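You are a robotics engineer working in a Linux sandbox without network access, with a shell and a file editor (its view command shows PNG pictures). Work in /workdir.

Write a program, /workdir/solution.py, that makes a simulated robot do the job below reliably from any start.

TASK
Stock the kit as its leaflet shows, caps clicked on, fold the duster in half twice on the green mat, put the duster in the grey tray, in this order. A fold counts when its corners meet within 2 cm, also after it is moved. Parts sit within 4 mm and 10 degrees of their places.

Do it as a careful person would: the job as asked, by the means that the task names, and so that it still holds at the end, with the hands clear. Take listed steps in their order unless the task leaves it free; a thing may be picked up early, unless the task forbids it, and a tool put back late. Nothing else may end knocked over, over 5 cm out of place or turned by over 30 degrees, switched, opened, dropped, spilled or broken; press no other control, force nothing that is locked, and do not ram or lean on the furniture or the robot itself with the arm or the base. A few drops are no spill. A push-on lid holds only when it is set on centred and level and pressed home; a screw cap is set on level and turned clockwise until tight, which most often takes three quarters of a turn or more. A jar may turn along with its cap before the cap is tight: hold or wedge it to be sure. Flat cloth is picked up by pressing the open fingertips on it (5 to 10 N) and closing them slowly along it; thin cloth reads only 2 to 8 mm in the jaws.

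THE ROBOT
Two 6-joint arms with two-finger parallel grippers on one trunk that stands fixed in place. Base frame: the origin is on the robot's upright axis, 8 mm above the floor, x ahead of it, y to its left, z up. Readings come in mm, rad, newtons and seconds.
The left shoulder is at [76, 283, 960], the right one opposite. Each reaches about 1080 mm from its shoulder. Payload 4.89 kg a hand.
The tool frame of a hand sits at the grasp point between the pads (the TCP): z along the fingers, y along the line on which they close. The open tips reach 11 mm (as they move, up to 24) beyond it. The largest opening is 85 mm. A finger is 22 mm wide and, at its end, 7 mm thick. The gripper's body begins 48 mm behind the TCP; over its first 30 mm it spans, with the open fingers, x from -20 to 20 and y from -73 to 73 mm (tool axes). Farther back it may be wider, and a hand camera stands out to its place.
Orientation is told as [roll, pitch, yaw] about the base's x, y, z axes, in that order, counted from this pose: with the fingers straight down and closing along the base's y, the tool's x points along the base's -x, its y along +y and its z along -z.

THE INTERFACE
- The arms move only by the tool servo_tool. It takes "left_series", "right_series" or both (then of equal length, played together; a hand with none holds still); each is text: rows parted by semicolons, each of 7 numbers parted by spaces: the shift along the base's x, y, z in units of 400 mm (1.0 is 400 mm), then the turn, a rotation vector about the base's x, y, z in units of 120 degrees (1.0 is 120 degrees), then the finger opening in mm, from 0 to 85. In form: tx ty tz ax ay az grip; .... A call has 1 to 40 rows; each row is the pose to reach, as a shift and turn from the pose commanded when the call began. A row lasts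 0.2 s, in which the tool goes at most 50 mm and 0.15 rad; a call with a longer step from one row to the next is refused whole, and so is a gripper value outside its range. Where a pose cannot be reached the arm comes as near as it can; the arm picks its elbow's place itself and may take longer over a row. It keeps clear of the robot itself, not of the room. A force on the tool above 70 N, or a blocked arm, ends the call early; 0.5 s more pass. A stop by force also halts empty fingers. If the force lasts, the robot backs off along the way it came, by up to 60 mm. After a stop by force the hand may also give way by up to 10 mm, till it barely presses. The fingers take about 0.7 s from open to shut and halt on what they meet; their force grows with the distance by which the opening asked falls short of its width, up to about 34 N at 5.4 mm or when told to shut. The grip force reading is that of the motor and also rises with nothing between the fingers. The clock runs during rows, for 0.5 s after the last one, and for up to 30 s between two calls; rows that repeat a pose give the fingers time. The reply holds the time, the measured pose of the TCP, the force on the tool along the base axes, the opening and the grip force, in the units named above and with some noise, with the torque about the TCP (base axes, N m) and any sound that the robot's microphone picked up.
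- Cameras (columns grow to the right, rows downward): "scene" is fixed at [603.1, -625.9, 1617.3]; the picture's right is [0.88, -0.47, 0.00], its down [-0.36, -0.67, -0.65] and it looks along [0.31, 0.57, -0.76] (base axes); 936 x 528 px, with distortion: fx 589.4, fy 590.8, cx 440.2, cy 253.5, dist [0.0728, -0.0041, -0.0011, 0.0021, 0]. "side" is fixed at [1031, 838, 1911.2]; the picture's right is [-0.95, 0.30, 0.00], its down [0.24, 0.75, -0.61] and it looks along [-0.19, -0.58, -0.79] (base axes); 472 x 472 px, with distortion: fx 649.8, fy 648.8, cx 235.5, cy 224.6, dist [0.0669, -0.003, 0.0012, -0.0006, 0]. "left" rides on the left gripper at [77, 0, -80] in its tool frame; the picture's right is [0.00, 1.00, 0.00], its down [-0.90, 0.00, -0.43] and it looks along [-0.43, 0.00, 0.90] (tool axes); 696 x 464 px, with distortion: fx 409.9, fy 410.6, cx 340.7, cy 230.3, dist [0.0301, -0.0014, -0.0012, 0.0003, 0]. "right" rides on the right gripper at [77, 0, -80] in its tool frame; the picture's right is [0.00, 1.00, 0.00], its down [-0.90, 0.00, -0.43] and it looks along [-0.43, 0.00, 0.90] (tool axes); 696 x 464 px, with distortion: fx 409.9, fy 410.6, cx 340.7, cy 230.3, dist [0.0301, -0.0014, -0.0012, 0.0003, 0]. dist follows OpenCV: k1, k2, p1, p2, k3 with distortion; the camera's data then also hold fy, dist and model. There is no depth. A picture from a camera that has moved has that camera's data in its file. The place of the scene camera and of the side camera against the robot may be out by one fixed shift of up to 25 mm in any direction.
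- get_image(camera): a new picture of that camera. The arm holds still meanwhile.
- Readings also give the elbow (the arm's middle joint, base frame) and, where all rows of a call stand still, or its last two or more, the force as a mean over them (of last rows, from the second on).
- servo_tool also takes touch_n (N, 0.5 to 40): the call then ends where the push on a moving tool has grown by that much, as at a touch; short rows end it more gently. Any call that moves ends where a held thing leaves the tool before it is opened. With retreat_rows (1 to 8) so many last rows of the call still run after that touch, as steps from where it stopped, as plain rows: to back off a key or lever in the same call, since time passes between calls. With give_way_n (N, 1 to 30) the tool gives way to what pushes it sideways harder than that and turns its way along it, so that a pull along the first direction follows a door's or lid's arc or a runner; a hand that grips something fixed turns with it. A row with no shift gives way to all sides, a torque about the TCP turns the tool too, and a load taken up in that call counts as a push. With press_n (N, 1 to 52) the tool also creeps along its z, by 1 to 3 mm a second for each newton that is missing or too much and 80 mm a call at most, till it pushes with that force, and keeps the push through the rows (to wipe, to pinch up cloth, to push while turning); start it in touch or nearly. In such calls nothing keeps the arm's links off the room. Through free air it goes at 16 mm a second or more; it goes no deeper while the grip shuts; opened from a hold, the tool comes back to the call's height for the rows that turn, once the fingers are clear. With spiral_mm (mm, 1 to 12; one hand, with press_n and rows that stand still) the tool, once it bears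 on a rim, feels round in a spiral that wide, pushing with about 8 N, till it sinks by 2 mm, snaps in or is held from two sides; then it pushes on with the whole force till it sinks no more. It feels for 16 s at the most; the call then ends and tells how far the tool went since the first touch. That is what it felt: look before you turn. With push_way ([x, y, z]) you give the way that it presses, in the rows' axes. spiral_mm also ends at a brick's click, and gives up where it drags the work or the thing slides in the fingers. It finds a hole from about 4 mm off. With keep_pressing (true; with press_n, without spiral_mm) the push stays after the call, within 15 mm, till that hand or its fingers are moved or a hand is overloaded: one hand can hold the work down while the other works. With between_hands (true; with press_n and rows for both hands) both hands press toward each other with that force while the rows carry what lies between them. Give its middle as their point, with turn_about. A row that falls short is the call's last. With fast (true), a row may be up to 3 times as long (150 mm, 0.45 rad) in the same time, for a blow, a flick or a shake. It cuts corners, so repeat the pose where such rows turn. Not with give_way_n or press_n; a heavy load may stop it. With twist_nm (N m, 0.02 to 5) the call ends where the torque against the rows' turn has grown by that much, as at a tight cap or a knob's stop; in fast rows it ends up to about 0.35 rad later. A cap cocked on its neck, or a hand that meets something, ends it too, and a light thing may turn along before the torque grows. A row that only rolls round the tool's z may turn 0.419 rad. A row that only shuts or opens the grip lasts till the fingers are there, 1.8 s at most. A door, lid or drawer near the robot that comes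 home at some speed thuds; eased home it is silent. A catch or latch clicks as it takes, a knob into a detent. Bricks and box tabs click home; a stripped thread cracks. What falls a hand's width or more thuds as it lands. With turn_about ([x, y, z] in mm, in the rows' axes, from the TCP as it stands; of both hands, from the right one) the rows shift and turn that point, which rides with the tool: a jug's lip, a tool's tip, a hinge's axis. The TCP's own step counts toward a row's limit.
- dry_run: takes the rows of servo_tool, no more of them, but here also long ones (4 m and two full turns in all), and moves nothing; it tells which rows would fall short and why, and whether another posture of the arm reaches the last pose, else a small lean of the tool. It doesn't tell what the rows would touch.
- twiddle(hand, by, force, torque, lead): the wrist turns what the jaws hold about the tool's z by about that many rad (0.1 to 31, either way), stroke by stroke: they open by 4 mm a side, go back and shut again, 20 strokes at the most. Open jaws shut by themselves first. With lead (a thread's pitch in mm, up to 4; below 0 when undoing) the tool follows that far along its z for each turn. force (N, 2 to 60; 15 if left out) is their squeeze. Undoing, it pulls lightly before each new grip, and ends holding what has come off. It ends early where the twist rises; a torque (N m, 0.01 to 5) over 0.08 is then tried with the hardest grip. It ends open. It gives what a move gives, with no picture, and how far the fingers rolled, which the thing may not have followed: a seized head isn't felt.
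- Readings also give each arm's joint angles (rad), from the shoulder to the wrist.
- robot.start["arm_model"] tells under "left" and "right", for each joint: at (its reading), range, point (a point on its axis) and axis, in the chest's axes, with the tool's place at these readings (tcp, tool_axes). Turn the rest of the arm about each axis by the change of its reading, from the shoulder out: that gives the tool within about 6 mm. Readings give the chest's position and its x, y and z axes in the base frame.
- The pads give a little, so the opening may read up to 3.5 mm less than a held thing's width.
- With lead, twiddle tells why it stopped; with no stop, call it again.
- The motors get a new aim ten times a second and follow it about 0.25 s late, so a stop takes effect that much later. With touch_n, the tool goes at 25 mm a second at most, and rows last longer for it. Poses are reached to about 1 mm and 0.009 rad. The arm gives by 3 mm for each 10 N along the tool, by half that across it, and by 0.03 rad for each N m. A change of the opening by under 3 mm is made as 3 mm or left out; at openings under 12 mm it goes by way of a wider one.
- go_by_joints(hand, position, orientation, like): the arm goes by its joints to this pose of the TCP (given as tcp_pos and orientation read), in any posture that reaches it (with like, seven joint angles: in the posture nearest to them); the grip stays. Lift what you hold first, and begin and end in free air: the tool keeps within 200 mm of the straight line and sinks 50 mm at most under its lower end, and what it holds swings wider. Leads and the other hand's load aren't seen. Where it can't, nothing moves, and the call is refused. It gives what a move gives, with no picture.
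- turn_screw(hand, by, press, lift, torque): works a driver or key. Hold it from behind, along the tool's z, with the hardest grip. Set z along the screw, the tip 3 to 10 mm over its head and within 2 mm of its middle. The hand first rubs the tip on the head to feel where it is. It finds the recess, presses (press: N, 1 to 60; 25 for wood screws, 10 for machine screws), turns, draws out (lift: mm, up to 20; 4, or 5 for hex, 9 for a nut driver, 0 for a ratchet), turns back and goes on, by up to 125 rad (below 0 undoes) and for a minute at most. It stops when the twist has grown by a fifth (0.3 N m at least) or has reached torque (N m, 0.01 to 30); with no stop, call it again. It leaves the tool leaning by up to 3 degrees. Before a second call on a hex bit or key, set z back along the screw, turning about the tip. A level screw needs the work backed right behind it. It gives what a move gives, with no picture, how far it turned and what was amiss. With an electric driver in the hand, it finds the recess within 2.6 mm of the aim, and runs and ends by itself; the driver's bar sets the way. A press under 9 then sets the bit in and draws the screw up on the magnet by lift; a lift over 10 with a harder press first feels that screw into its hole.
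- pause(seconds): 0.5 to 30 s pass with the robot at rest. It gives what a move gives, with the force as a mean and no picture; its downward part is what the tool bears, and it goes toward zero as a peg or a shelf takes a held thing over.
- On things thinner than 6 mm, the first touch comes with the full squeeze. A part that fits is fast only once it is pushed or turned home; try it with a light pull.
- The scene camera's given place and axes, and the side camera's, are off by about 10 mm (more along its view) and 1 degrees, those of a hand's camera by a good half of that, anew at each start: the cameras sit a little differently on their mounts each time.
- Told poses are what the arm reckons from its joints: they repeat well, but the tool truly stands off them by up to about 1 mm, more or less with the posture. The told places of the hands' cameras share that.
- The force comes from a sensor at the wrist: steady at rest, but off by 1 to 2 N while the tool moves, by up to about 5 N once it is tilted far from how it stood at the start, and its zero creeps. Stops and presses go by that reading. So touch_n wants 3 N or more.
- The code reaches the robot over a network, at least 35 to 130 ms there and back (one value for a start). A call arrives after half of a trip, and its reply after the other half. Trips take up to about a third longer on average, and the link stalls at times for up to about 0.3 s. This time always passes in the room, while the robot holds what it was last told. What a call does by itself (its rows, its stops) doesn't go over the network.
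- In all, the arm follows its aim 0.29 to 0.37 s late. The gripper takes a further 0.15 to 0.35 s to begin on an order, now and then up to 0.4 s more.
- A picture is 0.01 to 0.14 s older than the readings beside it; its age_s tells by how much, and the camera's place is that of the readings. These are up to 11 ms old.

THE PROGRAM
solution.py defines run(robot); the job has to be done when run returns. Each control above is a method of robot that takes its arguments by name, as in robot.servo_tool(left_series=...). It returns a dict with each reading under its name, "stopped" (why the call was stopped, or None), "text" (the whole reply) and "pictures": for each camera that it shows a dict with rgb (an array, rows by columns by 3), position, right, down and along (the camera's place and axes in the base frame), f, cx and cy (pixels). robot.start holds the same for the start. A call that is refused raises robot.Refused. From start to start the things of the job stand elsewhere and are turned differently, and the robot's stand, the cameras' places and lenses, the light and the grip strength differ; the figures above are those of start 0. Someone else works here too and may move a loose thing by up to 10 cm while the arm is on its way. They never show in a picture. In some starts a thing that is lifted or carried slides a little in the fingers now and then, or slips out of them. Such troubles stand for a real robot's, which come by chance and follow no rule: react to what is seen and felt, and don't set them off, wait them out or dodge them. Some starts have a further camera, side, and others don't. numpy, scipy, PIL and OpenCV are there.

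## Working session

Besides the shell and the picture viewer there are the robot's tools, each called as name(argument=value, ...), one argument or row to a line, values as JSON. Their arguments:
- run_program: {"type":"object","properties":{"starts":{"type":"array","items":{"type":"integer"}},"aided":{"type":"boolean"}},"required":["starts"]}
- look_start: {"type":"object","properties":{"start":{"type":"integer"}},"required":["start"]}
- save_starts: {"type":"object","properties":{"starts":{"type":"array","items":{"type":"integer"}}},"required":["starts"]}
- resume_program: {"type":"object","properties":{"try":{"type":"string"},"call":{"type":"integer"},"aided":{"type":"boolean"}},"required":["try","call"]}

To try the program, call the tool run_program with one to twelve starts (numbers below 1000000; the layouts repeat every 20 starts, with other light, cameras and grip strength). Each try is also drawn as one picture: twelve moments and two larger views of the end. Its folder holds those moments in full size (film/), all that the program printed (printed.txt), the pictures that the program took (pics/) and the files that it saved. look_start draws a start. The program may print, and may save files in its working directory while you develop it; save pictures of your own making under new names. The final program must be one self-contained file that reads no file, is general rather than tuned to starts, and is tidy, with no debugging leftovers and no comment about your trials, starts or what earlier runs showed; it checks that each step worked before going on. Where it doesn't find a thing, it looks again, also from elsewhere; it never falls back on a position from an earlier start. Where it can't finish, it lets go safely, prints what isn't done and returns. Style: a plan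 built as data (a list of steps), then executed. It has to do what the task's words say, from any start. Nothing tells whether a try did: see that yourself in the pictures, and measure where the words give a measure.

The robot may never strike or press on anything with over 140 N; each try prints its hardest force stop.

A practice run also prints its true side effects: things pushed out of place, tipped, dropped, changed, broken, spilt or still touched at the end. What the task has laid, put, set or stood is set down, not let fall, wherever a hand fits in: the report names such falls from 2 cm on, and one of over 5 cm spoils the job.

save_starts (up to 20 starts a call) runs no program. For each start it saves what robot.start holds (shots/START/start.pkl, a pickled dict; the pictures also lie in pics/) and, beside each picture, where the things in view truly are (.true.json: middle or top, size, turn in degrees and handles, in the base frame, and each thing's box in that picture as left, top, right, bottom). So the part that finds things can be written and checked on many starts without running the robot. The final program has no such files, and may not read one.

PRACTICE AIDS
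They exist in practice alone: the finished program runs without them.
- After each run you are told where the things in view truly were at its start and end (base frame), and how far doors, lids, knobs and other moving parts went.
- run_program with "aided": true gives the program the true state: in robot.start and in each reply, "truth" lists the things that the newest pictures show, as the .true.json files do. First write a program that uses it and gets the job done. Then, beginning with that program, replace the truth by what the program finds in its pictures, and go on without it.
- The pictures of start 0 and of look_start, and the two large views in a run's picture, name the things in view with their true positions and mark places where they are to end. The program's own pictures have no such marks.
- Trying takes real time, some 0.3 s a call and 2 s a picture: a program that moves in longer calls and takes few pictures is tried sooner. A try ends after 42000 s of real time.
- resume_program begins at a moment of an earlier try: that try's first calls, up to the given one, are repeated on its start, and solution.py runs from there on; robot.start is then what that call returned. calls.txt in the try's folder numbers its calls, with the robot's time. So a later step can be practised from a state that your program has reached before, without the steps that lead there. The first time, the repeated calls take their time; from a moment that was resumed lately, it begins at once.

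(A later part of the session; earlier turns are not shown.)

View /tmp/m.png

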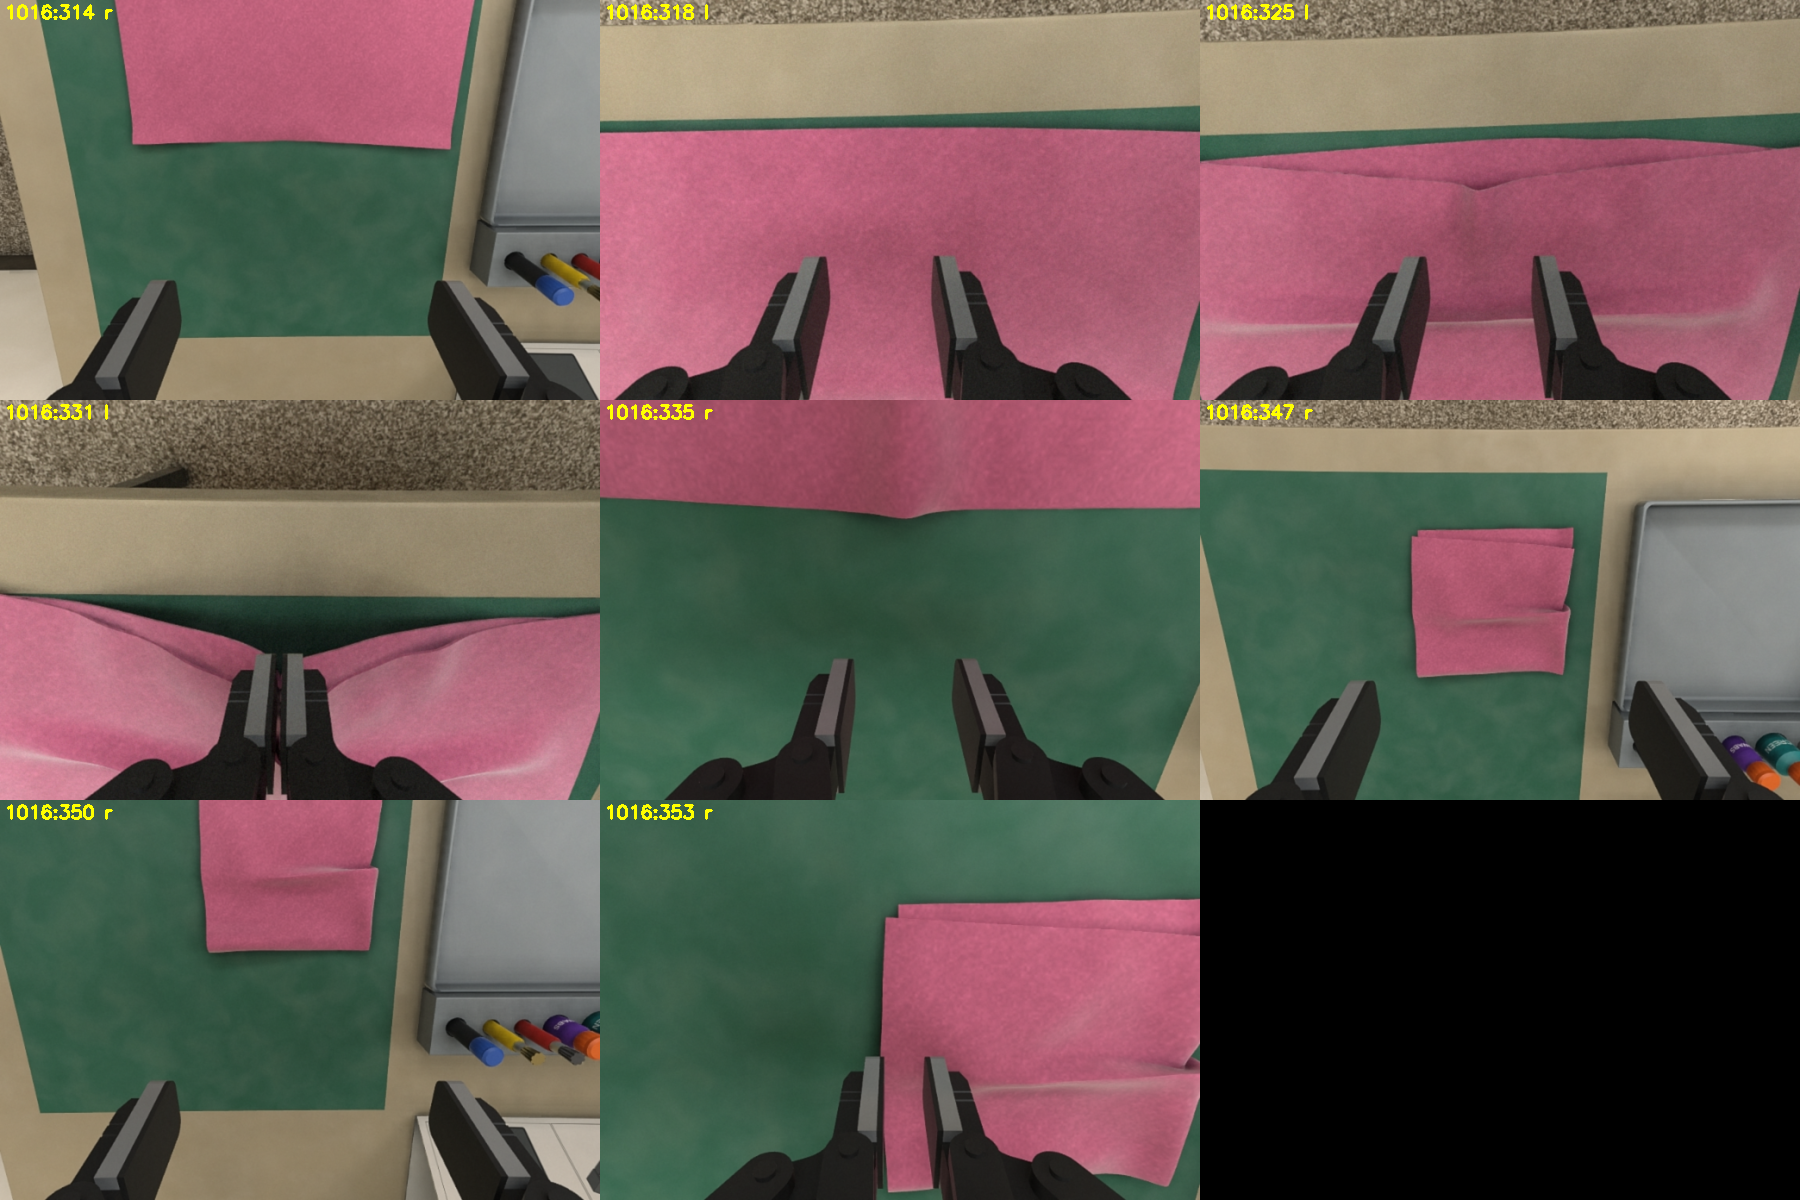

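```bash
cd /workdir; ls; wc -l src/*; cat dev/b.sh; cat src/70_cloth*
```

```text
__pycache__
dev
pics
runs
shots
solution.py
src
start0
v
   97 src/00_head.py
  183 src/10_arm.py
  136 src/20_vision.py
  103 src/30_kit.py
  161 src/40_parts.py
  201 src/50_plan.py
  325 src/60_bench.py
  405 src/70_cloth.py
   54 src/90_run.py
 1665 total
#!/bin/bash
cd /workdir; if [ -z "$1" ]; then cat src/*.py > solution.py; else cat src/*.py dev/tail_common.py "${@/#/dev/}" > solution.py; fi; python3 -m py_compile solution.py; wc -l solution.py
# -------------------------------------------------------------------------------- the duster

MAT_SEARCH = [(60, -360), (60, -620), (-150, -360), (300, -420)]
MAT_MARGIN, SIDE_PLAY, CORNER_PLAY = 10, 35, 20
LANE = -10
CLOTH_IN_JAWS, WAD_IN_JAWS = 0.8, 6
SIDE_INSET, FAR_INSET, PLEAT_HEIGHT, STROKE = 7, 15, 17, 20
# How far the left wrist leans back and sideways where the hands are close together.
LEAN_AWAY, ROLL_AWAY = 0.38, 0.55
# The way (ahead, up) on which a hanging duster is laid down, in shares of its hanging length.
SLOPE = np.array([(0, 1.1), (0.2, 1), (0.42, 0.83), (0.8, 0.42), (1.03, 0.2)])


def patch_corners(shots, frame, colour):
    """The near left, near right, far right and far left corner of the largest patch of a colour."""
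    span = np.arange(-360, 360, 1.5)
    grid = lattice(span, span, [3])
    views = np.array([shot.at(shot.mask(colour), frame(grid)) for shot in shots])
    inside = ((views > 0.5).any(0) & ~(views < 0.5).any(0)).reshape(len(span), -1)
    inside = opened(inside, 1)
    _, labels, stats, _ = cv2.connectedComponentsWithStats(cv2.dilate(np.uint8(inside), disc(8)))
    if stats[1:, 4].max(initial=0) < 4000:
        raise Setback(f"nothing {colour} is to be seen")
    points = grid[(inside & (labels == 1 + stats[1:, 4].argmax())).ravel()] * LEVEL
    angle = (cv2.minAreaRect(np.float32(points[:, :2]))[2] + 45) % 90 - 45
    diagonals = toward(np.radians(angle + np.array([135, 225, 315, 45])))
    return frame(points[np.argmax(points @ diagonals.T, 0)])


def sides(corners):
    """The lengths of the near, right, far and left side."""
    return norm(corners - np.roll(corners, -1, 0), axis=1)


def centred(corners):
    """The frame in the middle of four corners, with x from the near side to the far one."""
    ahead, leftward = np.array([[-1, -1, 1, 1], [1, -1, -1, 1]]) @ corners
    return Pose(corners.mean(0), turn(Z * bearing(ahead + np.cross(leftward, Z))))


def between(left, right):
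    """The frame half way between two points, with y toward the left one."""
    return Pose((left + right) / 2, turn(Z * (bearing(left - right) - np.pi / 2)))


def corner_near(shot, guess, outward, sideways):
    """The duster's corner close to a guess, given the ways out across its two edges."""
    span, ways = np.arange(-45, 46), np.array([outward, sideways])
    grid = lattice(span, span)
    pink = shot.at(shot.mask("pink"), guess + grid @ ways + 3 * Z) > 0.5
    corner = grid[opened(pink.reshape(len(span), -1), 1).ravel()].max(0, initial=span[0])
    if np.abs(corner).max() > 36:
        raise Setback("the duster's corner is not where it should be")
    return guess + corner @ ways


def notch_near(shot, guess, outward, sideways):
    """Of layered corners near a guess, the one that sticks out most across each of two edges."""
    span, ways = np.arange(-50, 50, 0.5), np.array([outward, sideways])
    grid = lattice(span, span)
    pink = shot.at(shot.mask("pink"), guess + grid @ ways + 3 * Z) > 0.5
    pink = opened(pink.reshape(len(span), -1), 2)
    bluntness = np.where(pink, cv2.GaussianBlur(np.float32(pink), (0, 0), 7), 1)
    tips = grid[(bluntness <= np.minimum(cv2.erode(bluntness, disc(8)), 0.42)).ravel()]
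    if not len(tips):
        raise Setback("the duster's corner is not where it should be")
    return guess + tips[np.argmax(tips @ [[1, -1], [-1, 1]], 0)] @ ways


def edge_near(shot, guess, outward, reach=24):
    """The point of the duster's edge that is next to a guess."""
    steps = np.arange(-30, 30, 0.25)
    band = lattice(steps, np.linspace(-reach, reach, 17)) @ [outward, np.cross(Z, outward)]
    pink = shot.at(shot.mask("pink"), guess + band + 2 * Z).reshape(len(steps), -1) > 0.5
    offset = np.median([steps[line].max(initial=steps[0]) for line in pink.T])
    if abs(offset) > 24:
        raise Setback("the duster's edge is not where it should be")
    return guess + outward * offset


def overlap_gap(shot, edge, inward):
    """How far the upper layer's edge, a step from shade to light, lies in from the lower one's."""
    steps = np.arange(1, 42, 0.25)
    band = lattice(steps, np.arange(-24, 24, 0.5)) @ [inward, np.cross(Z, inward)]
    grey = cv2.blur(shot.at(shot.rgb.mean(2), edge + band + 2 * Z).reshape(len(steps), -1), (21, 5))
    rise = np.log(grey[9:] / grey[3:-6])
    rise -= cv2.blur(rise, (1, 31))
    if not np.median(rise.max(0)) > 4.5 * np.median(np.abs(rise)):
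        return -1
    return np.median(steps[6:-3][rise.argmax(0)])


def tool_at(hand, tips, opening, hinge=None):
    """The tool's pose for a pose of the fingertips."""
    return within_reach(hand, tips + -tips.axis * tip_reach(opening), tips.p, hinge)


def shortfall(hand, place):
    """By how much the arm is too short to set its fingertips upright on a place."""
    return wrist(hand, Pose(place + Z * tip_reach(0), DOWN))[1] - MAX_STRETCH


def homeward(hand, place):
    return unit((SHOULDER[hand] - place) * LEVEL)


def level_tips(hand, tips):
    """The fingertips' pose, leant as the arm's length calls for, with both tips equally high."""
    return Pose(tips.p, tool_at(hand, tips + 20 * Z, 40, tips.R @ Y).R)


def leant(axes, back=0.0, left=0.0):
    """The tool's axes, square with the given ones but for its wrist leaning back and left."""
    return axes @ turn(-X * left) @ turn(-Y * back) @ DOWN


def course(frame, *offsets):
    """Copies of a frame, shifted by (ahead, up) offsets."""
    return [frame + frame.R @ [ahead, 0, up] for ahead, up in offsets]


class Duster:
    """The mat and the duster as last seen, and both hands' work on it."""

    def __init__(self, rig, bench):
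        self.rig, self.bench = rig, bench
        self.mat = self.mat_size = self.corners = self.size = None
        self.grips = {}

    def overview(self, frame, offsets, distance):
        """Pictures from above some points along a frame's x."""
        shots = []
        for target in frame(np.outer(offsets, X)):
            side = bearing(frame.R @ X) - bearing(target - SHOULDER["right"])
            self.rig.opening["right"] = OPEN
            self.rig.go("right", self.rig.view_pose("right", target, distance, 0.1, side))
            shots.append(self.rig.look("right"))
        return shots

    def find(self):
        """Finds the mat, beside the kit or farther off, and the duster that lies open on it."""
        self.rig.park("left")
        for frame in [self.bench.kit + self.bench.kit.R @ [x, y, 0] for x, y in MAT_SEARCH]:
            with suppress(Setback):
                for _ in range(3):
                    shots = self.overview(frame, (-125, 115), 450)
                    mat, aim = patch_corners(shots, frame, "green"), frame.p
                    frame = centred(mat)
                    if norm(frame.p - aim) < 25:
                        self.corners = patch_corners(shots, frame, "pink")
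                        self.mat, self.mat_size = frame, sides(mat).mean()
                        self.size = np.sort(sides(self.corners))[2:].mean()
                        return
        raise Setback("the duster is not to be seen on the mat")

    def inspect(self, frame, spread=70, distance=380):
        self.rig.park("left")
        shots = self.overview(frame, (-spread, spread), distance)
        self.corners = patch_corners(shots, frame, "pink")

    def expect(self, shares, state):
        """Checks that the duster's sides, from the near one on, are those shares of its size."""
        errors = sides(self.corners)[:len(shares)] - self.size * np.array(shares)
        if np.abs(errors).max() > SIDE_PLAY:
            raise Setback(f"the duster does not lie {state}")

    def move(self, ways, step=45):
        """Takes the fingertips of one or both hands through their lists of poses."""
        rig = self.rig
        paths = {hand: [tool_at(hand, tips, rig.opening[hand]) for tips in way]
                 for hand, way in ways.items()}
        stopped = rig.follow(paths, step)
        if stopped or max(norm(rig.pose(hand).p - paths[hand][-1].p) for hand in ways) > 15:
            raise Setback(f"a hand was held up: {rig.reply['stopped']}")

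    def look_from(self, hand, tips):
        self.move({hand: [tips]})
        return self.rig.look(hand)

    def rub(self, hand, openings, drift, force):
        """Sets the fingertips on the cloth and goes through the openings, drifting meanwhile."""
        self.rig.shift(hand, -25 * Z, touch_n=4)
        done = np.cumsum([0, *np.maximum(np.abs(np.diff(openings)), 1)])
        rows = [(drift * share, 0 * Z, gap)
                for share, gap in np.pad([done / done[-1], openings], [(0,), (2,)], "edge").T]
        if self.rig.send({hand: rows}, press_n=force, push_way=[0, 0, -1]):
            self.rig.press(hand, force, 3)

    def pinch(self, hand, tips, inward, sweep=0, squeezes=3):
        """Pinches up cloth, farther in at each try; gives the fingertips' pose that holds it."""
        rig, opening = self.rig, self.rig.opening[hand]
        for force in (7, 9, 10):
            self.move({hand: [tips + 16 * Z]})
            self.rub(hand, [*np.arange(opening, 11, -4), 0], sweep * inward, force)
            for _ in range(squeezes):
                if rig.width(hand) > WAD_IN_JAWS:
                    rig.send({hand: [(10 * Z, 0 * Z, gap) for gap in (0, 0, 15)]})
                    self.rub(hand, [15, 0], 0 * Z, force)
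            if rig.width(hand) > CLOTH_IN_JAWS:
                return tips + sweep * inward
            rig.shift(hand, 25 * Z)
            rig.grip(hand, opening)
            tips += 4 * inward
        raise Setback(f"the {hand} hand gets no hold of the duster")

    def couple(self, left, right, span=None):
        """Ties both hands, span apart or just taut, to a frame between them with y to the left."""
        frame = between(left.p, right.p)
        span = span or norm(left.p - right.p) + 2
        self.grips = {hand: Pose(SIDE[hand] * span / 2 * Y, frame.R.T @ tips.R)
                      for hand, tips in zip(HANDS, (left, right))}
        return frame

    def carry(self, frames, step):
        self.move({hand: [frame @ self.grips[hand] for frame in frames] for hand in HANDS}, step)
        if min(map(self.rig.width, HANDS)) < CLOTH_IN_JAWS:
            raise Setback("the duster has slipped out")

    def leave(self, frame, opening):
        """Opens both hands, then lifts and parts them."""
        self.rig.opening = dict.fromkeys(HANDS, opening)
        way = [(0, 0)] * 3 + [(0, 70), (50, 150)]
        self.move({hand: [frame @ (grip + [0, SIDE[hand] * apart, up]) for apart, up in way]
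                   for hand, grip in self.grips.items()}, 30)

    def lay_double(self, spine, end, run_up):
        """Lifts the spine till both halves hang, lays them down behind it and draws them taut."""
        hang = self.size / 2 - PLEAT_HEIGHT
        start = end + end.R @ X * -(hang + run_up)
        self.carry([spine + Z * 50, spine + Z * (hang + 20), start + Z * (hang + 20)], 12)
        self.rig.pause(1)
        self.carry([*course(start, *hang * SLOPE), *course(end, (-20, 24), (0, 12))], 10)

    def draw_near(self):
        """Slides the open duster by a corner till the left hand can stand upright on its side."""
        for _ in range(3):
            lack = shortfall("left", self.corners[::3].mean(0))
            if lack < 0:
                return
            corner = Pose(self.corners[0], centred(self.corners).R)
            spot = corner @ Pose(np.array([45, -30, 20]), DOWN)
            self.rig.park("right")
            self.rig.opening["left"] = 20
            self.move({"left": [spot + 100 * Z, spot]})
            self.rub("left", [20] * 15, (1.2 * lack + 15) * homeward("left", spot.p), 5)
            self.inspect(self.mat, 120, 450)

    def check_unmoved(self):
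        """Looks at the open duster's left side once more, with the hand that is to take it."""
        (ahead, leftward, _), ends = centred(self.corners).R.T, self.corners[::3]
        self.rig.opening["left"] = 40
        above = Pose(ends.mean(0) + 170 * Z, turn(Z * bearing(-leftward)) @ DOWN)
        shot = self.look_from("left", above)
        seen = [corner_near(shot, end, leftward, way) for end, way in zip(ends, (-ahead, ahead))]
        if norm((seen - ends).mean(0)) > 15:
            raise Setback("the duster has been moved")

    def take_sides(self):
        """Pinches the open duster half way along its left and right sides."""
        tips, (ahead, leftward, _) = {}, centred(self.corners).R.T
        for hand, middle in zip(HANDS, (self.corners + self.corners[::-1]) / 2 + 1.5 * ahead):
            self.rig.opening[hand], outward = 40, SIDE[hand] * leftward
            inset = Pose(-SIDE_INSET * outward, turn(Z * bearing(-outward)) @ DOWN)
            shot = self.look_from(hand, inset + middle + (80 * Z - 5 * outward))
            spot = level_tips(hand, inset + edge_near(shot, middle, outward))
            tips[hand] = self.pinch(hand, spot, -outward)
        return self.couple(**tips, span=self.size - 2 * SIDE_INSET)

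    def fold_once(self):
        """Lifts the duster by its middle and lays it down double, its open side near."""
        self.expect([1, 1], "spread out")
        self.draw_near()
        self.check_unmoved()
        border = self.mat_size / 2 - MAT_MARGIN
        open_side = self.mat + self.mat.R @ [-border, border - self.size / 2, 0]
        lack = max(shortfall("left", open_side.p) + 10, 0)
        open_side += self.mat.R @ [-min(lack, 45), min(lack / 2, 14), 0]
        end, = course(open_side, (self.size / 2 - PLEAT_HEIGHT, 0))
        self.lay_double(self.take_sides(), end, 45)
        self.leave(*course(end, (6, 15)), 26)
        self.inspect(*course(end, (-self.size / 5, 0)))
        self.expect([1, 0.5] * 2, "folded in half")

    def take_open_side(self, middle, axes):
        """Strokes the upper layer back at the middle of the open side and pinches the lower one."""
        rig, (ahead, leftward, _) = self.rig, axes.T
        for attempt in range(6):
            rig.opening["left"] = 36
            shot = self.look_from("left", Pose(middle + 40 * ahead + 60 * Z, leant(axes, -0.15)))
            edge = between(*(edge_near(shot, middle + y * leftward, -ahead, 9) for y in (15, -15)))
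            middle, gap = edge.p, overlap_gap(shot, edge.p, ahead)
            if not -6 - attempt < gap - STROKE < 5:
                self.move({"left": [level_tips("left", Pose(edge([50, 0, 20]), leant(edge.R)))]})
                self.rub("left", [36] * 7, (STROKE - gap) * ahead, 4)
            else:
                tips = level_tips("left", Pose(middle + min(gap - 18, 2) * ahead, leant(edge.R)))
                tips = self.pinch("left", tips, ahead)
                shot = self.look_from("left", tips + (40 * Z + 6 * ahead))
                if not np.any(shot.at(shot.mask("pink"), edge(lattice([7], [-25, 25], [0]))) > 0.5):
                    return tips.p
                self.move({"left": [tips + 10 * Z]})
                self.rub("left", [0, *range(12, 41, 4)], 0 * Z, 4)
            rig.shift("left", 25 * Z)
        raise Setback("the left hand gets no hold of the lower layer")

    def take_middle(self):
        """Pinches both layers of the once folded duster half way along its two long sides."""
        rig, side = self.rig, between(*self.corners[:2])
        axes, ahead = side.R, side.R @ X
        far = side(X * sides(self.corners)[1::2].mean())
        rig.park("right")
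        near = self.take_open_side(side.p, axes)
        aside = level_tips("left", Pose(near, leant(axes, LEAN_AWAY))).R
        self.move({"left": [Pose(near + 7 * Z, aside)]})
        rig.opening["right"] = 36
        shot = self.look_from("right", Pose(far + 40 * ahead + 70 * Z, leant(axes)))
        spot = Pose(edge_near(shot, far, ahead) - FAR_INSET * ahead, leant(axes))
        right = self.pinch("right", spot, -ahead, squeezes=0)
        return self.couple(Pose(near, turn(-ahead * ROLL_AWAY) @ aside), right)

    def fold_again(self):
        """Lifts the duster by its middle and lays it down double, its spine toward the tray."""
        self.expect([1, 0.5] * 2, "folded in half")
        border = self.mat_size / 2 - MAT_MARGIN
        lane = np.clip(self.mat.inverse(self.bench.kit.p)[0] + LANE, self.size / 4 - border, 0)
        end = self.mat @ Pose(np.array([lane, border - 33, 0]), turn(Z * np.pi / 2))
        self.lay_double(self.take_middle(), end, 75)
        self.grips["left"] = self.grips["left"].turned(-Y * ROLL_AWAY, 0 * Z)
        self.carry(course(end, (0, 12)), 10)
        self.leave(*course(end, (6, 15)), 26)
        self.inspect(Pose(end(X * -self.size / 5), self.mat.R))
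        self.expect([0.5] * 4, "folded twice")
        self.square_up(0)

    def take_spine(self):
        """Sweeps the spine of the twice folded duster up into both hands."""
        tips, axes = {}, centred(self.corners).R
        ahead, leftward, _ = axes.T
        inset = Pose(-7 * leftward, leant(axes, 0, 0.3))
        for hand, corner, depth, lean in (("left", self.corners[0], 24, (LEAN_AWAY, 0.35)),
                                          ("right", self.corners[3], 22, (0, -0.1))):
            self.rig.opening[hand], outward = 28, -SIDE[hand] * ahead
            shot = self.look_from(hand, inset + corner + 25 * ahead + 80 * Z)
            corner = corner_near(shot, corner, leftward, outward)
            edge = edge_near(shot, corner - depth * outward, leftward)
            held = self.pinch(hand, inset + edge, -leftward, sweep=14, squeezes=0)
            tips[hand] = Pose(held.p, leant(axes, *lean))
            self.move({hand: [tips[hand] + 8 * Z]})
        return self.couple(**tips)

    def stow(self):
        """Draws the folded duster by its spine over the tray's rim and lays it down inside."""
        self.expect([0.5] * 4, "folded twice")
        if not self.lies_within(self.mat, self.mat_size):
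            raise Setback("the duster does not lie on the mat")
        self.rig.park("right")
        self.bench.review()
        self.rig.park("left")
        lane = self.bench.kit @ Pose(np.array([LANE, 0, TRAY_FLOOR]), turn(Z * np.pi / 2))
        self.carry([*course(self.take_spine(), (15, 25)),
                    *course(lane, (-130, 55), (-50, 55), (25, 30), (52, 14))], 12)
        self.leave(*course(lane, (60, 17)), 30)
        self.inspect(self.bench.kit)
        self.expect([0.5] * 4, "folded twice")
        if not self.lies_within(self.bench.kit, TRAY_SIZE):
            raise Setback("the duster does not lie in the tray")
        self.square_up(TRAY_FLOOR)

    def square_up(self, floor):
        """Makes sure that the four corners meet, stroking the top layer onto the rest if not."""
        axes, order, before = centred(self.corners).R, 1, np.inf
        (ahead, leftward, _), corner = axes.T, self.corners[1] + Z * floor
        self.rig.opening["right"] = 14
        for _ in range(5):
            shot = self.look_from("right", Pose(corner + 60 * ahead + 70 * Z, leant(axes, -0.15)))
            tips = notch_near(shot, corner, -ahead, -leftward)
            gap = norm(tips[1] - tips[0])
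            if gap < CORNER_PLAY - 2:
                return
            order, before = -order if gap > before + 4 else order, gap
            top, rest = tips[::order]
            spot = Pose(top + 32 * (ahead + leftward), leant(axes))
            self.move({"right": [spot + 50 * Z, spot + 18 * Z]})
            self.rub("right", [14] * 7, (gap - 5) * unit(rest - top), 4)
            self.rig.shift("right", 40 * Z)
        raise Setback("the duster's corners do not meet")

    def lies_within(self, frame, size):
        return np.abs(frame.inverse(self.corners)).max() < size / 2 + MAT_MARGIN

    def let_go(self):
        """Lowers what the hands hold, opens them and draws them clear."""
        rig = self.rig
        poses = {hand: rig.pose(hand) for hand in HANDS if self.mat and not rig.opening[hand]}
        if poses:
            rig.follow({hand: [pose + Z * min(self.mat.p[2] + 45 - pose.p[2], 0)]
                        for hand, pose in poses.items()}, 12, touch_n=6)
            rig.send(dict.fromkeys(poses, [(0 * Z, 0 * Z, 40)]))
        rig.withdraw()

    def recover(self):
        if self.mat:
            self.inspect(self.mat, 120, 450)
```

```bash
cd /workdir; cat src/00_head.py src/10_arm.py src/20_vision.py src/30_kit.py
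```

```text
"""Stocks the cleaning kit, folds the duster twice on the mat and lays it in the tray.

Lengths are in mm, angles in rad and forces in N. The kit's frame has its origin on the table
under the middle of the tray, x toward the row of sockets, y along that row and z up.
"""
from collections import Counter
from collections.abc import Callable
from contextlib import suppress
from dataclasses import dataclass
from itertools import permutations, product

import cv2
import numpy as np
from scipy.optimize import least_squares
from scipy.spatial.transform import Rotation


class Setback(Exception):
    """A step did not turn out as meant."""


# ---------------------------------------------------------------------------------- geometry

X, Y, Z = np.eye(3)
LEVEL = X + Y
DOWN = np.diag([-1.0, 1.0, -1.0])
norm = np.linalg.norm


def unit(vector):
    return vector / np.maximum(norm(vector, axis=-1, keepdims=True), 1e-9)


def turn(rotation_vector):
    return Rotation.from_rotvec(rotation_vector).as_matrix()


def turn_between(start, end):
    return Rotation.from_matrix(end @ start.T).as_rotvec()


def swing(start, end):
    """The shortest rotation vector that takes one direction to another."""
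    axis = np.cross(start, end)
    return unit(axis) * np.arctan2(norm(axis), start @ end)


def bearing(vector):
    return np.arctan2(vector[..., 1], vector[..., 0])


def toward(angle):
    return np.stack([np.cos(angle), np.sin(angle), np.zeros_like(angle)], -1)


def lattice(*ranges):
    return np.stack(np.meshgrid(*ranges, indexing="ij"), -1).reshape(-1, len(ranges)).astype(float)


def lathe(profile, sides=32):
    """Points on a body of revolution about z, from (height, radius) pairs."""
    ring = toward(np.linspace(0, 2 * np.pi, sides, endpoint=False))
    return np.vstack([ring * radius + Z * height for height, radius in profile])


@dataclass(frozen=True, eq=False)
class Pose:
    """A place p and axes R; calling it carries points from its frame into the outer one."""
    p: np.ndarray
    R: np.ndarray

    def __call__(self, points):
        return np.asarray(points, float) @ self.R.T + self.p

    def __matmul__(self, other):
        return Pose(self(other.p), self.R @ other.R)

    def __add__(self, shift):
        return Pose(self.p + shift, self.R)

    @property
    def inverse(self):
        return Pose(-self.p @ self.R, self.R.T)

    @property
    def axis(self):
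        return self.R[..., 2]

    def turned(self, rotation_vector, pivot):
        rotation = turn(rotation_vector)
        return Pose(pivot + rotation @ (self.p - pivot), rotation @ self.R)

    def nudged(self, change):
        """Shifted (mm) and turned (mrad) in its own axes."""
        return self @ Pose(change[:3], turn(change[3:] / 1000))


# -------------------------------------------------------------------------------------- arms

HANDS = ("left", "right")
SIDE = {"left": 1, "right": -1}
SHOULDER = {hand: np.array([60.0, 420.0 * SIDE[hand], 960.0]) for hand in HANDS}
MIN_STRETCH, MAX_STRETCH = 200, 806
MAX_ROLL = 2.8
OPEN = 85


def tip_reach(opening):
    """How far the fingertips stand beyond the TCP."""
    return 24.5 - 57.15 * (1 - np.sqrt(1 - (opening / 114.3 - 0.1) ** 2))


def wrist(hand, pose):
    """The three wrist joints, the arm's stretch and the last joint's roll at tool poses."""
    last = pose.p - 242 * pose.axis
    offset = (last - SHOULDER[hand]) * LEVEL
    heading = bearing(offset) + SIDE[hand] * np.arcsin(127 / np.maximum(norm(offset, axis=-1), 127))
    across = toward(heading + np.pi / 2)
    back = unit(np.cross(across, pose.axis))
    middle = last + 100 * back
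    first = middle + SIDE[hand] * 127 * across
    roll = np.arctan2(np.sum(pose.R[..., 1] * back, -1), np.sum(pose.R[..., 0] * back, -1))
    arm = first - SHOULDER[hand]
    stretch = norm(arm, axis=-1) * (np.sum(arm * toward(heading), -1) > 100)
    return np.stack([first, middle, last], -2), stretch, roll


def within_reach(hand, pose, pivot, hinge=None):
    """The pose, leant about the pivot as little as the arm's length calls for."""
    hinge = unit(np.cross(pivot - SHOULDER[hand], Z)) if hinge is None else hinge
    for lean in sorted(np.arange(-1, 1, 0.01), key=abs):
        leant = pose.turned(hinge * lean, pivot)
        if MIN_STRETCH < wrist(hand, leant)[1] < MAX_STRETCH:
            return leant
    raise Setback(f"the {hand} arm does not reach")


def attitude(hand, pose):
    """The tool's lean and yaw, the yaw counted so that the last joint stays in its range."""
    lean = swing(-Z, pose.axis)
    yaw = bearing(turn(-lean) @ -pose.R[:, 0])
    rough = bearing(pose.p - SHOULDER[hand]) + wrist(hand, pose)[2]
    return lean + Z * (yaw + 2 * np.pi * np.round((rough - yaw) / (2 * np.pi)))


def trace(paths, step):
    """Fills in each hand's list of poses with steps short enough for a row, the hands in time."""
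    knots = np.array([[[pose.p, attitude(hand, pose)] for pose in path]
                      for hand, path in paths.items()]).swapaxes(0, 1)
    track = [knots[0]]
    for here, there in zip(knots, knots[1:]):
        count = 1 + int((norm(there - here, axis=-1) / [step, 0.12]).max())
        track += list(np.linspace(here, there, count + 1)[1:])
    return {hand: [Pose(p, turn(angles * LEVEL) @ turn(angles * Z) @ DOWN) for p, angles in own]
            for hand, own in zip(paths, np.swapaxes(track, 0, 1))}


def in_range(hand, pose):
    """The pose, shifted toward or away from the shoulder as far as the arm's length calls for."""
    while wrist(hand, pose)[1] < MIN_STRETCH:
        pose += 3 * X
    while wrist(hand, pose)[1] > MAX_STRETCH + 8:
        pose += 3 * unit((SHOULDER[hand] - pose.p) * LEVEL)
    return pose


def finger_boxes(opening):
    """The fingers and their links as boxes, each a range of the tool's x, y and z."""
    tip = tip_reach(opening)
    return [((-wide, wide), (side * opening / 2, side * min(opening / 2 + thick, 73)),
             (tip - back, tip - front))
            for wide, thick, front, back in ((11, 7.5, 0, 6), (11, 13.5, 6, 40), (15, 32, 40, 55),
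                                             (18, 45, 55, 70), (20, 73, 70, 120))
            for side in (-1, 1)]


class Rig:
    """The robot, moved by absolute poses, with its newest readings."""

    def __init__(self, robot):
        self.robot = robot
        self.reply = robot.start
        self.clicked = False
        self.opening = dict.fromkeys(HANDS, OPEN)
        self.trim = {hand: np.zeros(6) for hand in HANDS}
        self.gain = {hand: np.ones(3) for hand in HANDS}
        self.mount = {hand: self.pose(hand).inverse @ Shot(robot.start["pictures"][hand]).pose
                      for hand in HANDS}

    def pose(self, hand):
        axes = Rotation.from_euler("xyz", self.reply[f"{hand}_orientation"]).as_matrix() @ DOWN
        return Pose(np.array(self.reply[f"{hand}_tcp_pos"], float), axes)

    def width(self, hand):
        return self.reply[f"{hand}_gripper_width"]

    def look(self, hand):
        self.pause(0.5)
        picture = self.robot.get_image(camera=hand)["pictures"][hand]
        shot = Shot(picture, self.trim[hand], self.gain[hand])
        for box in finger_boxes(self.width(hand))[:6]:
            shot.hidden |= shot.cover(self.pose(hand)(lattice(*box)))
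        return shot

    def pause(self, seconds):
        self.reply = self.robot.pause(seconds=seconds)

    def send(self, rows, **options):
        """Plays rows of (shift, turn, opening) for each hand; tells whether they were stopped."""
        series = {}
        for hand, steps in rows.items():
            numbers = [[*shift / 400, *spin / np.radians(120), gap] for shift, spin, gap in steps]
            lines = [" ".join(f"{number:.6f}" for number in row) for row in numbers]
            series[f"{hand}_series"] = ";".join(lines)
            self.opening[hand] = steps[-1][2]
        self.reply = self.robot.servo_tool(**series, **options)
        heard = self.reply["text"].partition("heard")[2].partition("\n")[0]
        self.clicked |= "snap" in heard or "click" in heard
        return bool(self.reply["stopped"])

    def follow(self, paths, step=45, **options):
        """Takes the hands through their lists of poses; tells whether they were stopped."""
        tracks = trace({hand: [self.pose(hand), *path] for hand, path in paths.items()}, step)
        for first in range(0, min(map(len, tracks.values())) - 1, 40):
            rows = {hand: [(pose.p - track[first].p, turn_between(track[first].R, pose.R),
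                            self.opening[hand]) for pose in track[first + 1:first + 41]]
                    for hand, track in tracks.items()}
            if self.send(rows, **options):
                return True
        return False

    def go(self, hand, *path, step=45):
        """Moves one hand through free air."""
        if self.follow({hand: path}, step) or norm(self.pose(hand).p - path[-1].p) > 25:
            raise Setback(f"the {hand} hand was held up: {self.reply['stopped']}")

    def settle(self, hand, point, place):
        """Takes up what little a point of the tool is off its place."""
        for _ in range(3):
            if norm(place - self.pose(hand)(point)) > 0.5:
                self.shift(hand, place - self.pose(hand)(point))
        if norm(place - self.pose(hand)(point)) > 3:
            raise Setback(f"the {hand} hand falls short")

    def shift(self, hand, shift, step=45, **options):
        return self.follow({hand: [self.pose(hand) + shift]}, step, **options)

    def grip(self, hand, opening, rows=1, **options):
        return self.send({hand: [(0 * Z, 0 * Z, opening)] * rows}, **options)

    def press(self, hand, force, rows=6, **options):
        self.grip(hand, self.opening[hand], rows, press_n=force, push_way=[0, 0, -1], **options)

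    def relax(self, hand):
        """Gives way as far as the arm is sprung by a push."""
        force = np.array(self.reply[f"{hand}_ft_force"])
        if norm(force) > 5:
            self.shift(hand, force * [0.13, 0.13, 0.25])

    def park(self, hand):
        """Lifts the hand and draws it back to its own side."""
        now = self.pose(hand)
        rest = SHOULDER[hand] + [400, 130 * SIDE[hand], 100]
        risen = Pose(now.p * LEVEL + Z * max(now.p[2], rest[2] - 80), now.R)
        self.go(hand, in_range(hand, risen), Pose(rest, DOWN))

    def withdraw(self):
        """Parks both hands, whichever of them is in the other's way."""
        for hand in (*HANDS, HANDS[0]):
            with suppress(Setback, self.robot.Refused):
                self.park(hand)

    def view_pose(self, hand, target, distance, tilt, side=0.0, roll=0.0):
        """The tool pose from which the camera has the target in the part clear of the fingers."""
        sight = turn(Z * (bearing(target - SHOULDER[hand]) + side)) @ turn(-Y * tilt)
        axes = sight @ np.column_stack([Y, X, -Z]) @ turn(Z * roll) @ turn(-X * 0.2)
        camera = Pose(target + distance * sight[:, 2], axes)
        return within_reach(hand, camera @ self.mount[hand].inverse, target)


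# ---------------------------------------------------------------------------------- pictures

# Boxes of hue, saturation and value, in pictures scaled so that the kit is a middle grey.
ANY = (-360, 360)
COLOURS = {
    "white": [((-10, 70), (0.05, 0.2), (0.35, 9)), (ANY, (0, 0.2), (0.72, 9))],
    "teal": [((125, 195), (0.17, 1), (0.08, 9))],
    "purple": [((250, 310), (0.15, 1), (0.08, 9)), ((-50, -10), (0.1, 0.3), (0.08, 9))],
    "red": [((-8, 11), (0.6, 1), (0.15, 9))],
    "yellow": [((39, 56), (0.72, 1), (0.25, 9))],
    "black": [(ANY, (0, 0.55), (0, 0.2))],
    "orange": [((11, 25), (0.62, 1), (0.55, 9)), ((11, 23), (0.76, 1), (0.3, 9))],
    "blue": [((208, 240), (0.3, 1), (0.06, 9))],
    "pink": [((-35, -3), (0.25, 0.72), (0.15, 9))],
    "green": [((115, 165), (0.18, 1), (0.08, 9))],
    "table": [((28, 46), (0.2, 0.43), (0.22, 9))],
}


def sample(image, pixels):
    """Image values at pixel places of any shape; NaN outside the image."""
    flat = np.clip(pixels.reshape(-1, 2), -9, 9999).astype(np.float32)
    rows = np.resize(flat, (len(flat) // 1024 + 1, 1024, 2))
    values = cv2.remap(image, rows, None, cv2.INTER_LINEAR, borderValue=(np.nan,) * 3)
    channels = image.shape[2:]
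    return values.reshape(-1, *channels)[:len(flat)].reshape(pixels.shape[:-1] + channels)


class Shot:
    """A picture with its camera, corrected for the mount's error and the colour cast."""

    def __init__(self, picture, trim=np.zeros(6), gain=1.0):
        axes = np.column_stack([picture["right"], picture["down"], picture["along"]])
        told = Pose(np.array(picture["position"], float), Rotation.from_matrix(axes).as_matrix())
        self.pose = told.nudged(trim)
        self.rgb = (picture["rgb"] * gain / 255).astype(np.float32)
        self.focus = np.array([picture["f"], picture.get("fy", picture["f"])])
        self.centre = np.array([picture["cx"], picture["cy"]])
        self.lens = picture.get("dist", [0] * 5)
        self.hidden = np.zeros(self.rgb.shape[:2], bool)
        self.masks = {}

    def pixels(self, local):
        """Where points given in the camera's own frame appear."""
        flat = np.clip(local[..., :2] / np.maximum(local[..., 2:], 1e-3), -2, 2)
        x, y = flat[..., 0], flat[..., 1]
        k1, k2, p1, p2, k3 = self.lens
        r = x * x + y * y
        bulge = 1 + r * (k1 + r * (k2 + r * k3)) + 2 * (p1 * y + p2 * x)
        return np.stack([x * bulge + p2 * r, y * bulge + p1 * r], -1) * self.focus + self.centre

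    def project(self, points):
        return self.pixels(self.pose.inverse(points))

    def at(self, image, points):
        return sample(image, self.project(points))

    def mask(self, colour):
        """1 where the picture has that colour, 0 where it has not, NaN where it is hidden."""
        if colour not in self.masks:
            mask = self.darkness() if colour == "dark" else self.coloured(COLOURS[colour])
            self.masks[colour] = np.where(self.hidden, np.nan, mask)
        return self.masks[colour]

    def darkness(self):
        """High where the picture is much darker than its surroundings."""
        grey = cv2.GaussianBlur(self.rgb.mean(2), (0, 0), 1) + 0.01
        return np.clip(1.6 * (1 - grey / cv2.dilate(grey, np.ones((21, 21)))), 0, 1)

    def coloured(self, boxes):
        hsv = cv2.cvtColor(cv2.GaussianBlur(self.rgb, (0, 0), 0.8), cv2.COLOR_RGB2HSV)
        hsv[..., 0] = (hsv[..., 0] + 50) % 360 - 50
        mask = np.any([cv2.inRange(hsv, *np.array(box, float).T) for box in boxes], 0)
        return cv2.GaussianBlur(mask.astype(np.float32), (0, 0), 0.8)

    def cover(self, points):
        """The pixels that a convex body covers, and a narrow border."""
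        hull = cv2.convexHull(self.project(points).round().astype(np.int32))
        covered = cv2.fillConvexPoly(np.zeros(self.hidden.shape, np.uint8), hull, 1)
        return cv2.polylines(covered, [hull], True, 1, 3) > 0


def match_outline(rgb, mask, corners, reach):
    """Seeks the edge of a masked region across the convex outline of some pixels.

    Gives weights that mix the corners into outline points, the outline's normals there,
    the edge found along each normal, and which points of the outline were in view.
    """
    hull = cv2.convexHull(corners.astype(np.float32), returnPoints=False).ravel()
    sides = corners[np.roll(hull, -1)] - corners[hull]
    marks = np.r_[0, np.cumsum(norm(sides, axis=1))]
    spots = np.interp((np.arange(80) + 0.5) / 80 * marks[-1], marks, np.arange(len(marks)))
    side = np.minimum(spots.astype(int), len(hull) - 1)
    share, pick = (spots - side)[:, None], np.eye(len(corners))
    mix = pick[hull[side]] * (1 - share) + pick[np.roll(hull, -1)[side]] * share
    normals = unit(sides[side][:, ::-1] * [1, -1])
    offsets = np.arange(-reach - 2.5, reach + 2.6, 0.5)
    lines = (mix @ corners)[:, None] + offsets[:, None] * normals[:, None]
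    strips = lines + np.array([-1, 0, 1])[:, None, None, None] * unit(sides[side])[:, None]
    colour, inside = sample(rgb, strips).mean(0), sample(mask, strips).mean(0)
    drop = np.nan_to_num(inside[:, :-10] - inside[:, 10:])
    slope = np.nan_to_num(norm(colour[:, 3:-7] - colour[:, 7:-3], axis=-1))
    best, each = np.argmax(slope * np.clip(drop, 0, 0.5), 1), np.arange(len(mix))
    near = np.abs(offsets[5:-5] - offsets[5 + best, None]) <= 1.5
    steepest = slope[each, best]
    peak = near * np.maximum(slope - 0.6 * steepest[:, None], 0) + 1e-9
    found = mix @ corners + normals * (peak @ offsets[5:-5] / peak.sum(1))[:, None]
    good = (drop[each, best] > 0.3) & (steepest > 0.25 * np.percentile(steepest, 80))
    return mix[good], normals[good], found[good], np.isfinite(inside.sum(1)) | good


def fit_outlines(model, images, spread, reaches=(8, 4, 2), start=None, weights=None):
    """Finds the numbers for which the outlines that model(numbers) gives lie on edges.

    images holds a picture and a mask for each outline, spread the likely size of each number.
    Gives the numbers and, for each outline, the share of it that met an edge.
    """
    numbers = np.zeros(len(spread)) if start is None else start

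    def gaps(trial):
        return [np.sum((mix @ corners - found) * normals, 1)
                for corners, (mix, normals, found, _) in zip(model(trial), matches)]

    def cost(trial):
        gap = np.concatenate(gaps(trial)) / (0.25 * reach)
        return np.r_[weight * np.sign(gap) * np.sqrt(np.log1p(gap ** 2)), trial / spread]

    for reach in reaches:
        matches = [match_outline(*image, corners, reach)
                   for image, corners in zip(images, model(numbers))]
        weight = np.repeat(weights or [1] * len(images), [len(match[0]) for match in matches])
        numbers = least_squares(cost, numbers, x_scale=spread, ftol=1e-4, method="lm").x
    return numbers, np.array([np.sum(np.abs(gap) < 1.2) / max(match[3].sum(), 30)
                              for gap, match in zip(gaps(numbers), matches)])


# ----------------------------------------------------------------------------------- the kit

SOCKET_Y = np.array([94.0, 48, 6, -28, -60, -96])
SOCKET_RADIUS = np.array([17.0, 17, 13, 8, 8, 10])
ROW = np.array([150.0, 0, 39.5])
SOCKET_FLOOR, TRAY_FLOOR, TRAY_SIZE = 8, 4, 224
RIMS = np.array([ROW + Y * y + lathe([(0, r)], 64) for y, r in zip(SOCKET_Y, SOCKET_RADIUS)])
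PADS = np.array([[[6.5, y, 10.3], [-6.5, y, 10.3], [-9.7, y, 9], [-11, y, 5.8], [-11, y, -10],
                  [4, y, -10]] for y in (-42.6, 42.6)])
SEARCH_HEIGHT = 770
CALIBRATION_VIEWS = {"left": [(330, 0.3, 0, 1.2), (330, 0.3, 0, -1.2), (230, 0.5, 0, 0)],
                     "right": [(400, 0.7, 0, 0.8), (400, 0.7, 0, -0.8), (300, 0.7, 0, 0)]}


def spot_kit(shot):
    """The kit's rough frame, from its row of six dark holes, or None."""
    xs, ys, cell = np.arange(250, 1350, 1.5), np.arange(-800, 900, 1.5), 1.5
    grey = shot.at(shot.rgb.mean(2), lattice(xs, ys, [SEARCH_HEIGHT])).reshape(len(xs), -1)
    grey = cv2.GaussianBlur(np.nan_to_num(grey), (0, 0), 0.8)
    dark = grey < 0.62 * cv2.morphologyEx(grey, cv2.MORPH_CLOSE, np.ones((27, 27)))
    _, _, stats, centres = cv2.connectedComponentsWithStats(dark.astype(np.uint8))
    radii = np.sqrt(stats[:, 4] / np.pi) * cell
    round_ones = (radii > 4) & (radii < 26) & (stats[:, 2:4].max(1) * cell < 2.7 * radii)
    holes, radii = centres[round_ones, ::-1] * cell + [xs[0], ys[0]], radii[round_ones]
    for first, last in permutations(holes, 2):
        along = (first - last) / np.ptp(SOCKET_Y)
        scale = norm(along)
        if not 0.7 < scale < 1.4:
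            continue
        middle = first - along * SOCKET_Y[0]
        gaps = norm(middle + SOCKET_Y[:, None, None] * along - holes, axis=2)
        sizes = radii[gaps.argmin(1)] / scale
        if gaps.min(1).max() < 3 and np.abs(sizes - SOCKET_RADIUS).max() < 2.5:
            centre = shot.pose.p + (np.r_[middle, SEARCH_HEIGHT] - shot.pose.p) / scale
            axes = turn(Z * (bearing(along) - np.pi / 2))
            return Pose(centre - axes @ ROW, axes)
    return None


def search_kit(rig):
    """Looks for the kit in the first pictures, then from above all over the table."""
    def shots():
        yield from (Shot(picture) for picture in rig.robot.start["pictures"].values())
        for x, y in product((820, 650, 1000), (200, 450, -50)):
            rig.go("left", rig.view_pose("left", np.array([x, y, SEARCH_HEIGHT]), 430, 0.5))
            yield rig.look("left")

    for rough in filter(None, map(spot_kit, shots())):
        rig.go("left", rig.view_pose("left", rough(ROW), 380, 0.45))
        kit = spot_kit(rig.look("left"))
        if kit:
            return kit
    raise Setback("the kit is not to be seen")


def rough_mount(fingers, mount):
    """The shift of a hand's camera that brings the open pads onto their outline in a picture."""
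    edges = np.linspace(PADS[:, [0, 3]], PADS[:, [1, 4]], 8)
    outward = 1.5 * np.array([Z, -X])
    shifts = lattice(np.arange(-20, 21), np.arange(-20, 21), np.arange(-24, 25, 2))
    grey = np.log(cv2.GaussianBlur(fingers.rgb.mean(2), (0, 0), 1.5) + 0.03)
    outer, inner = (sample(grey, fingers.pixels(spots.reshape(-1, 3) - shifts[:, None]))
                    for spots in mount.inverse([edges + outward, edges - outward]))
    return shifts[np.argmax(np.nan_to_num(np.minimum(outer - inner, 0.6)).mean(1))]


def calibrate(rig, hand, kit):
    """Finds a camera's true mount and its colour cast, from the fingers and the sockets."""
    rig.trim[hand], rig.gain[hand] = np.zeros(6), np.ones(3)
    shots = []
    for view in CALIBRATION_VIEWS[hand]:
        rig.go(hand, rig.view_pose(hand, kit(ROW), *view))
        shots.append(rig.look(hand))
    fingers, mount = Shot(rig.robot.start["pictures"][hand]), rig.mount[hand]
    fingers.rgb = np.mean([shot.rgb for shot in (fingers, *shots)], 0)
    shift = rough_mount(fingers, mount)
    sightings = (spot + shot.pose.R @ shift for shot in shots[::-1] if (spot := spot_kit(shot)))
    kit = next(sightings, kit)

    def kit_at(numbers):
        return kit.nudged(np.r_[numbers[6:9], 0, 0, numbers[9]])

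    def appearances(numbers, points):
        return [shot.pixels(shot.pose.nudged(numbers[:6]).inverse(kit_at(numbers)(points)))
                for shot in shots]

    def model(numbers):
        pads = fingers.pixels(mount.nudged(numbers[:6]).inverse(PADS))
        return [*pads, *np.concatenate(appearances(numbers, RIMS))]

    images = [(fingers.rgb, fingers.darkness())] * len(PADS)
    for shot in shots:
        images += [(shot.rgb, shot.darkness())] * len(RIMS)
    numbers, seen = fit_outlines(model, images, [8] * 3 + [10] * 3 + [20] * 4, (10, 6, 3, 2),
                                 np.r_[shift, np.zeros(7)], [10, 10] + [1] * (len(images) - 2))
    if seen[:2].min() < 0.3 or seen[2:].reshape(len(shots), -1).mean(1).min() < 0.4:
        raise Setback(f"the {hand} camera could not be calibrated")
    top = appearances(numbers, ROW + lattice([-24, 24], np.arange(-100, 101, 10), [0]))
    greys = np.vstack([sample(shot.rgb, pixels) for shot, pixels in zip(shots, top)])
    rig.trim[hand], rig.gain[hand] = numbers[:6], 0.5 / np.nanmedian(greys, 0)
    return kit_at(numbers)
```

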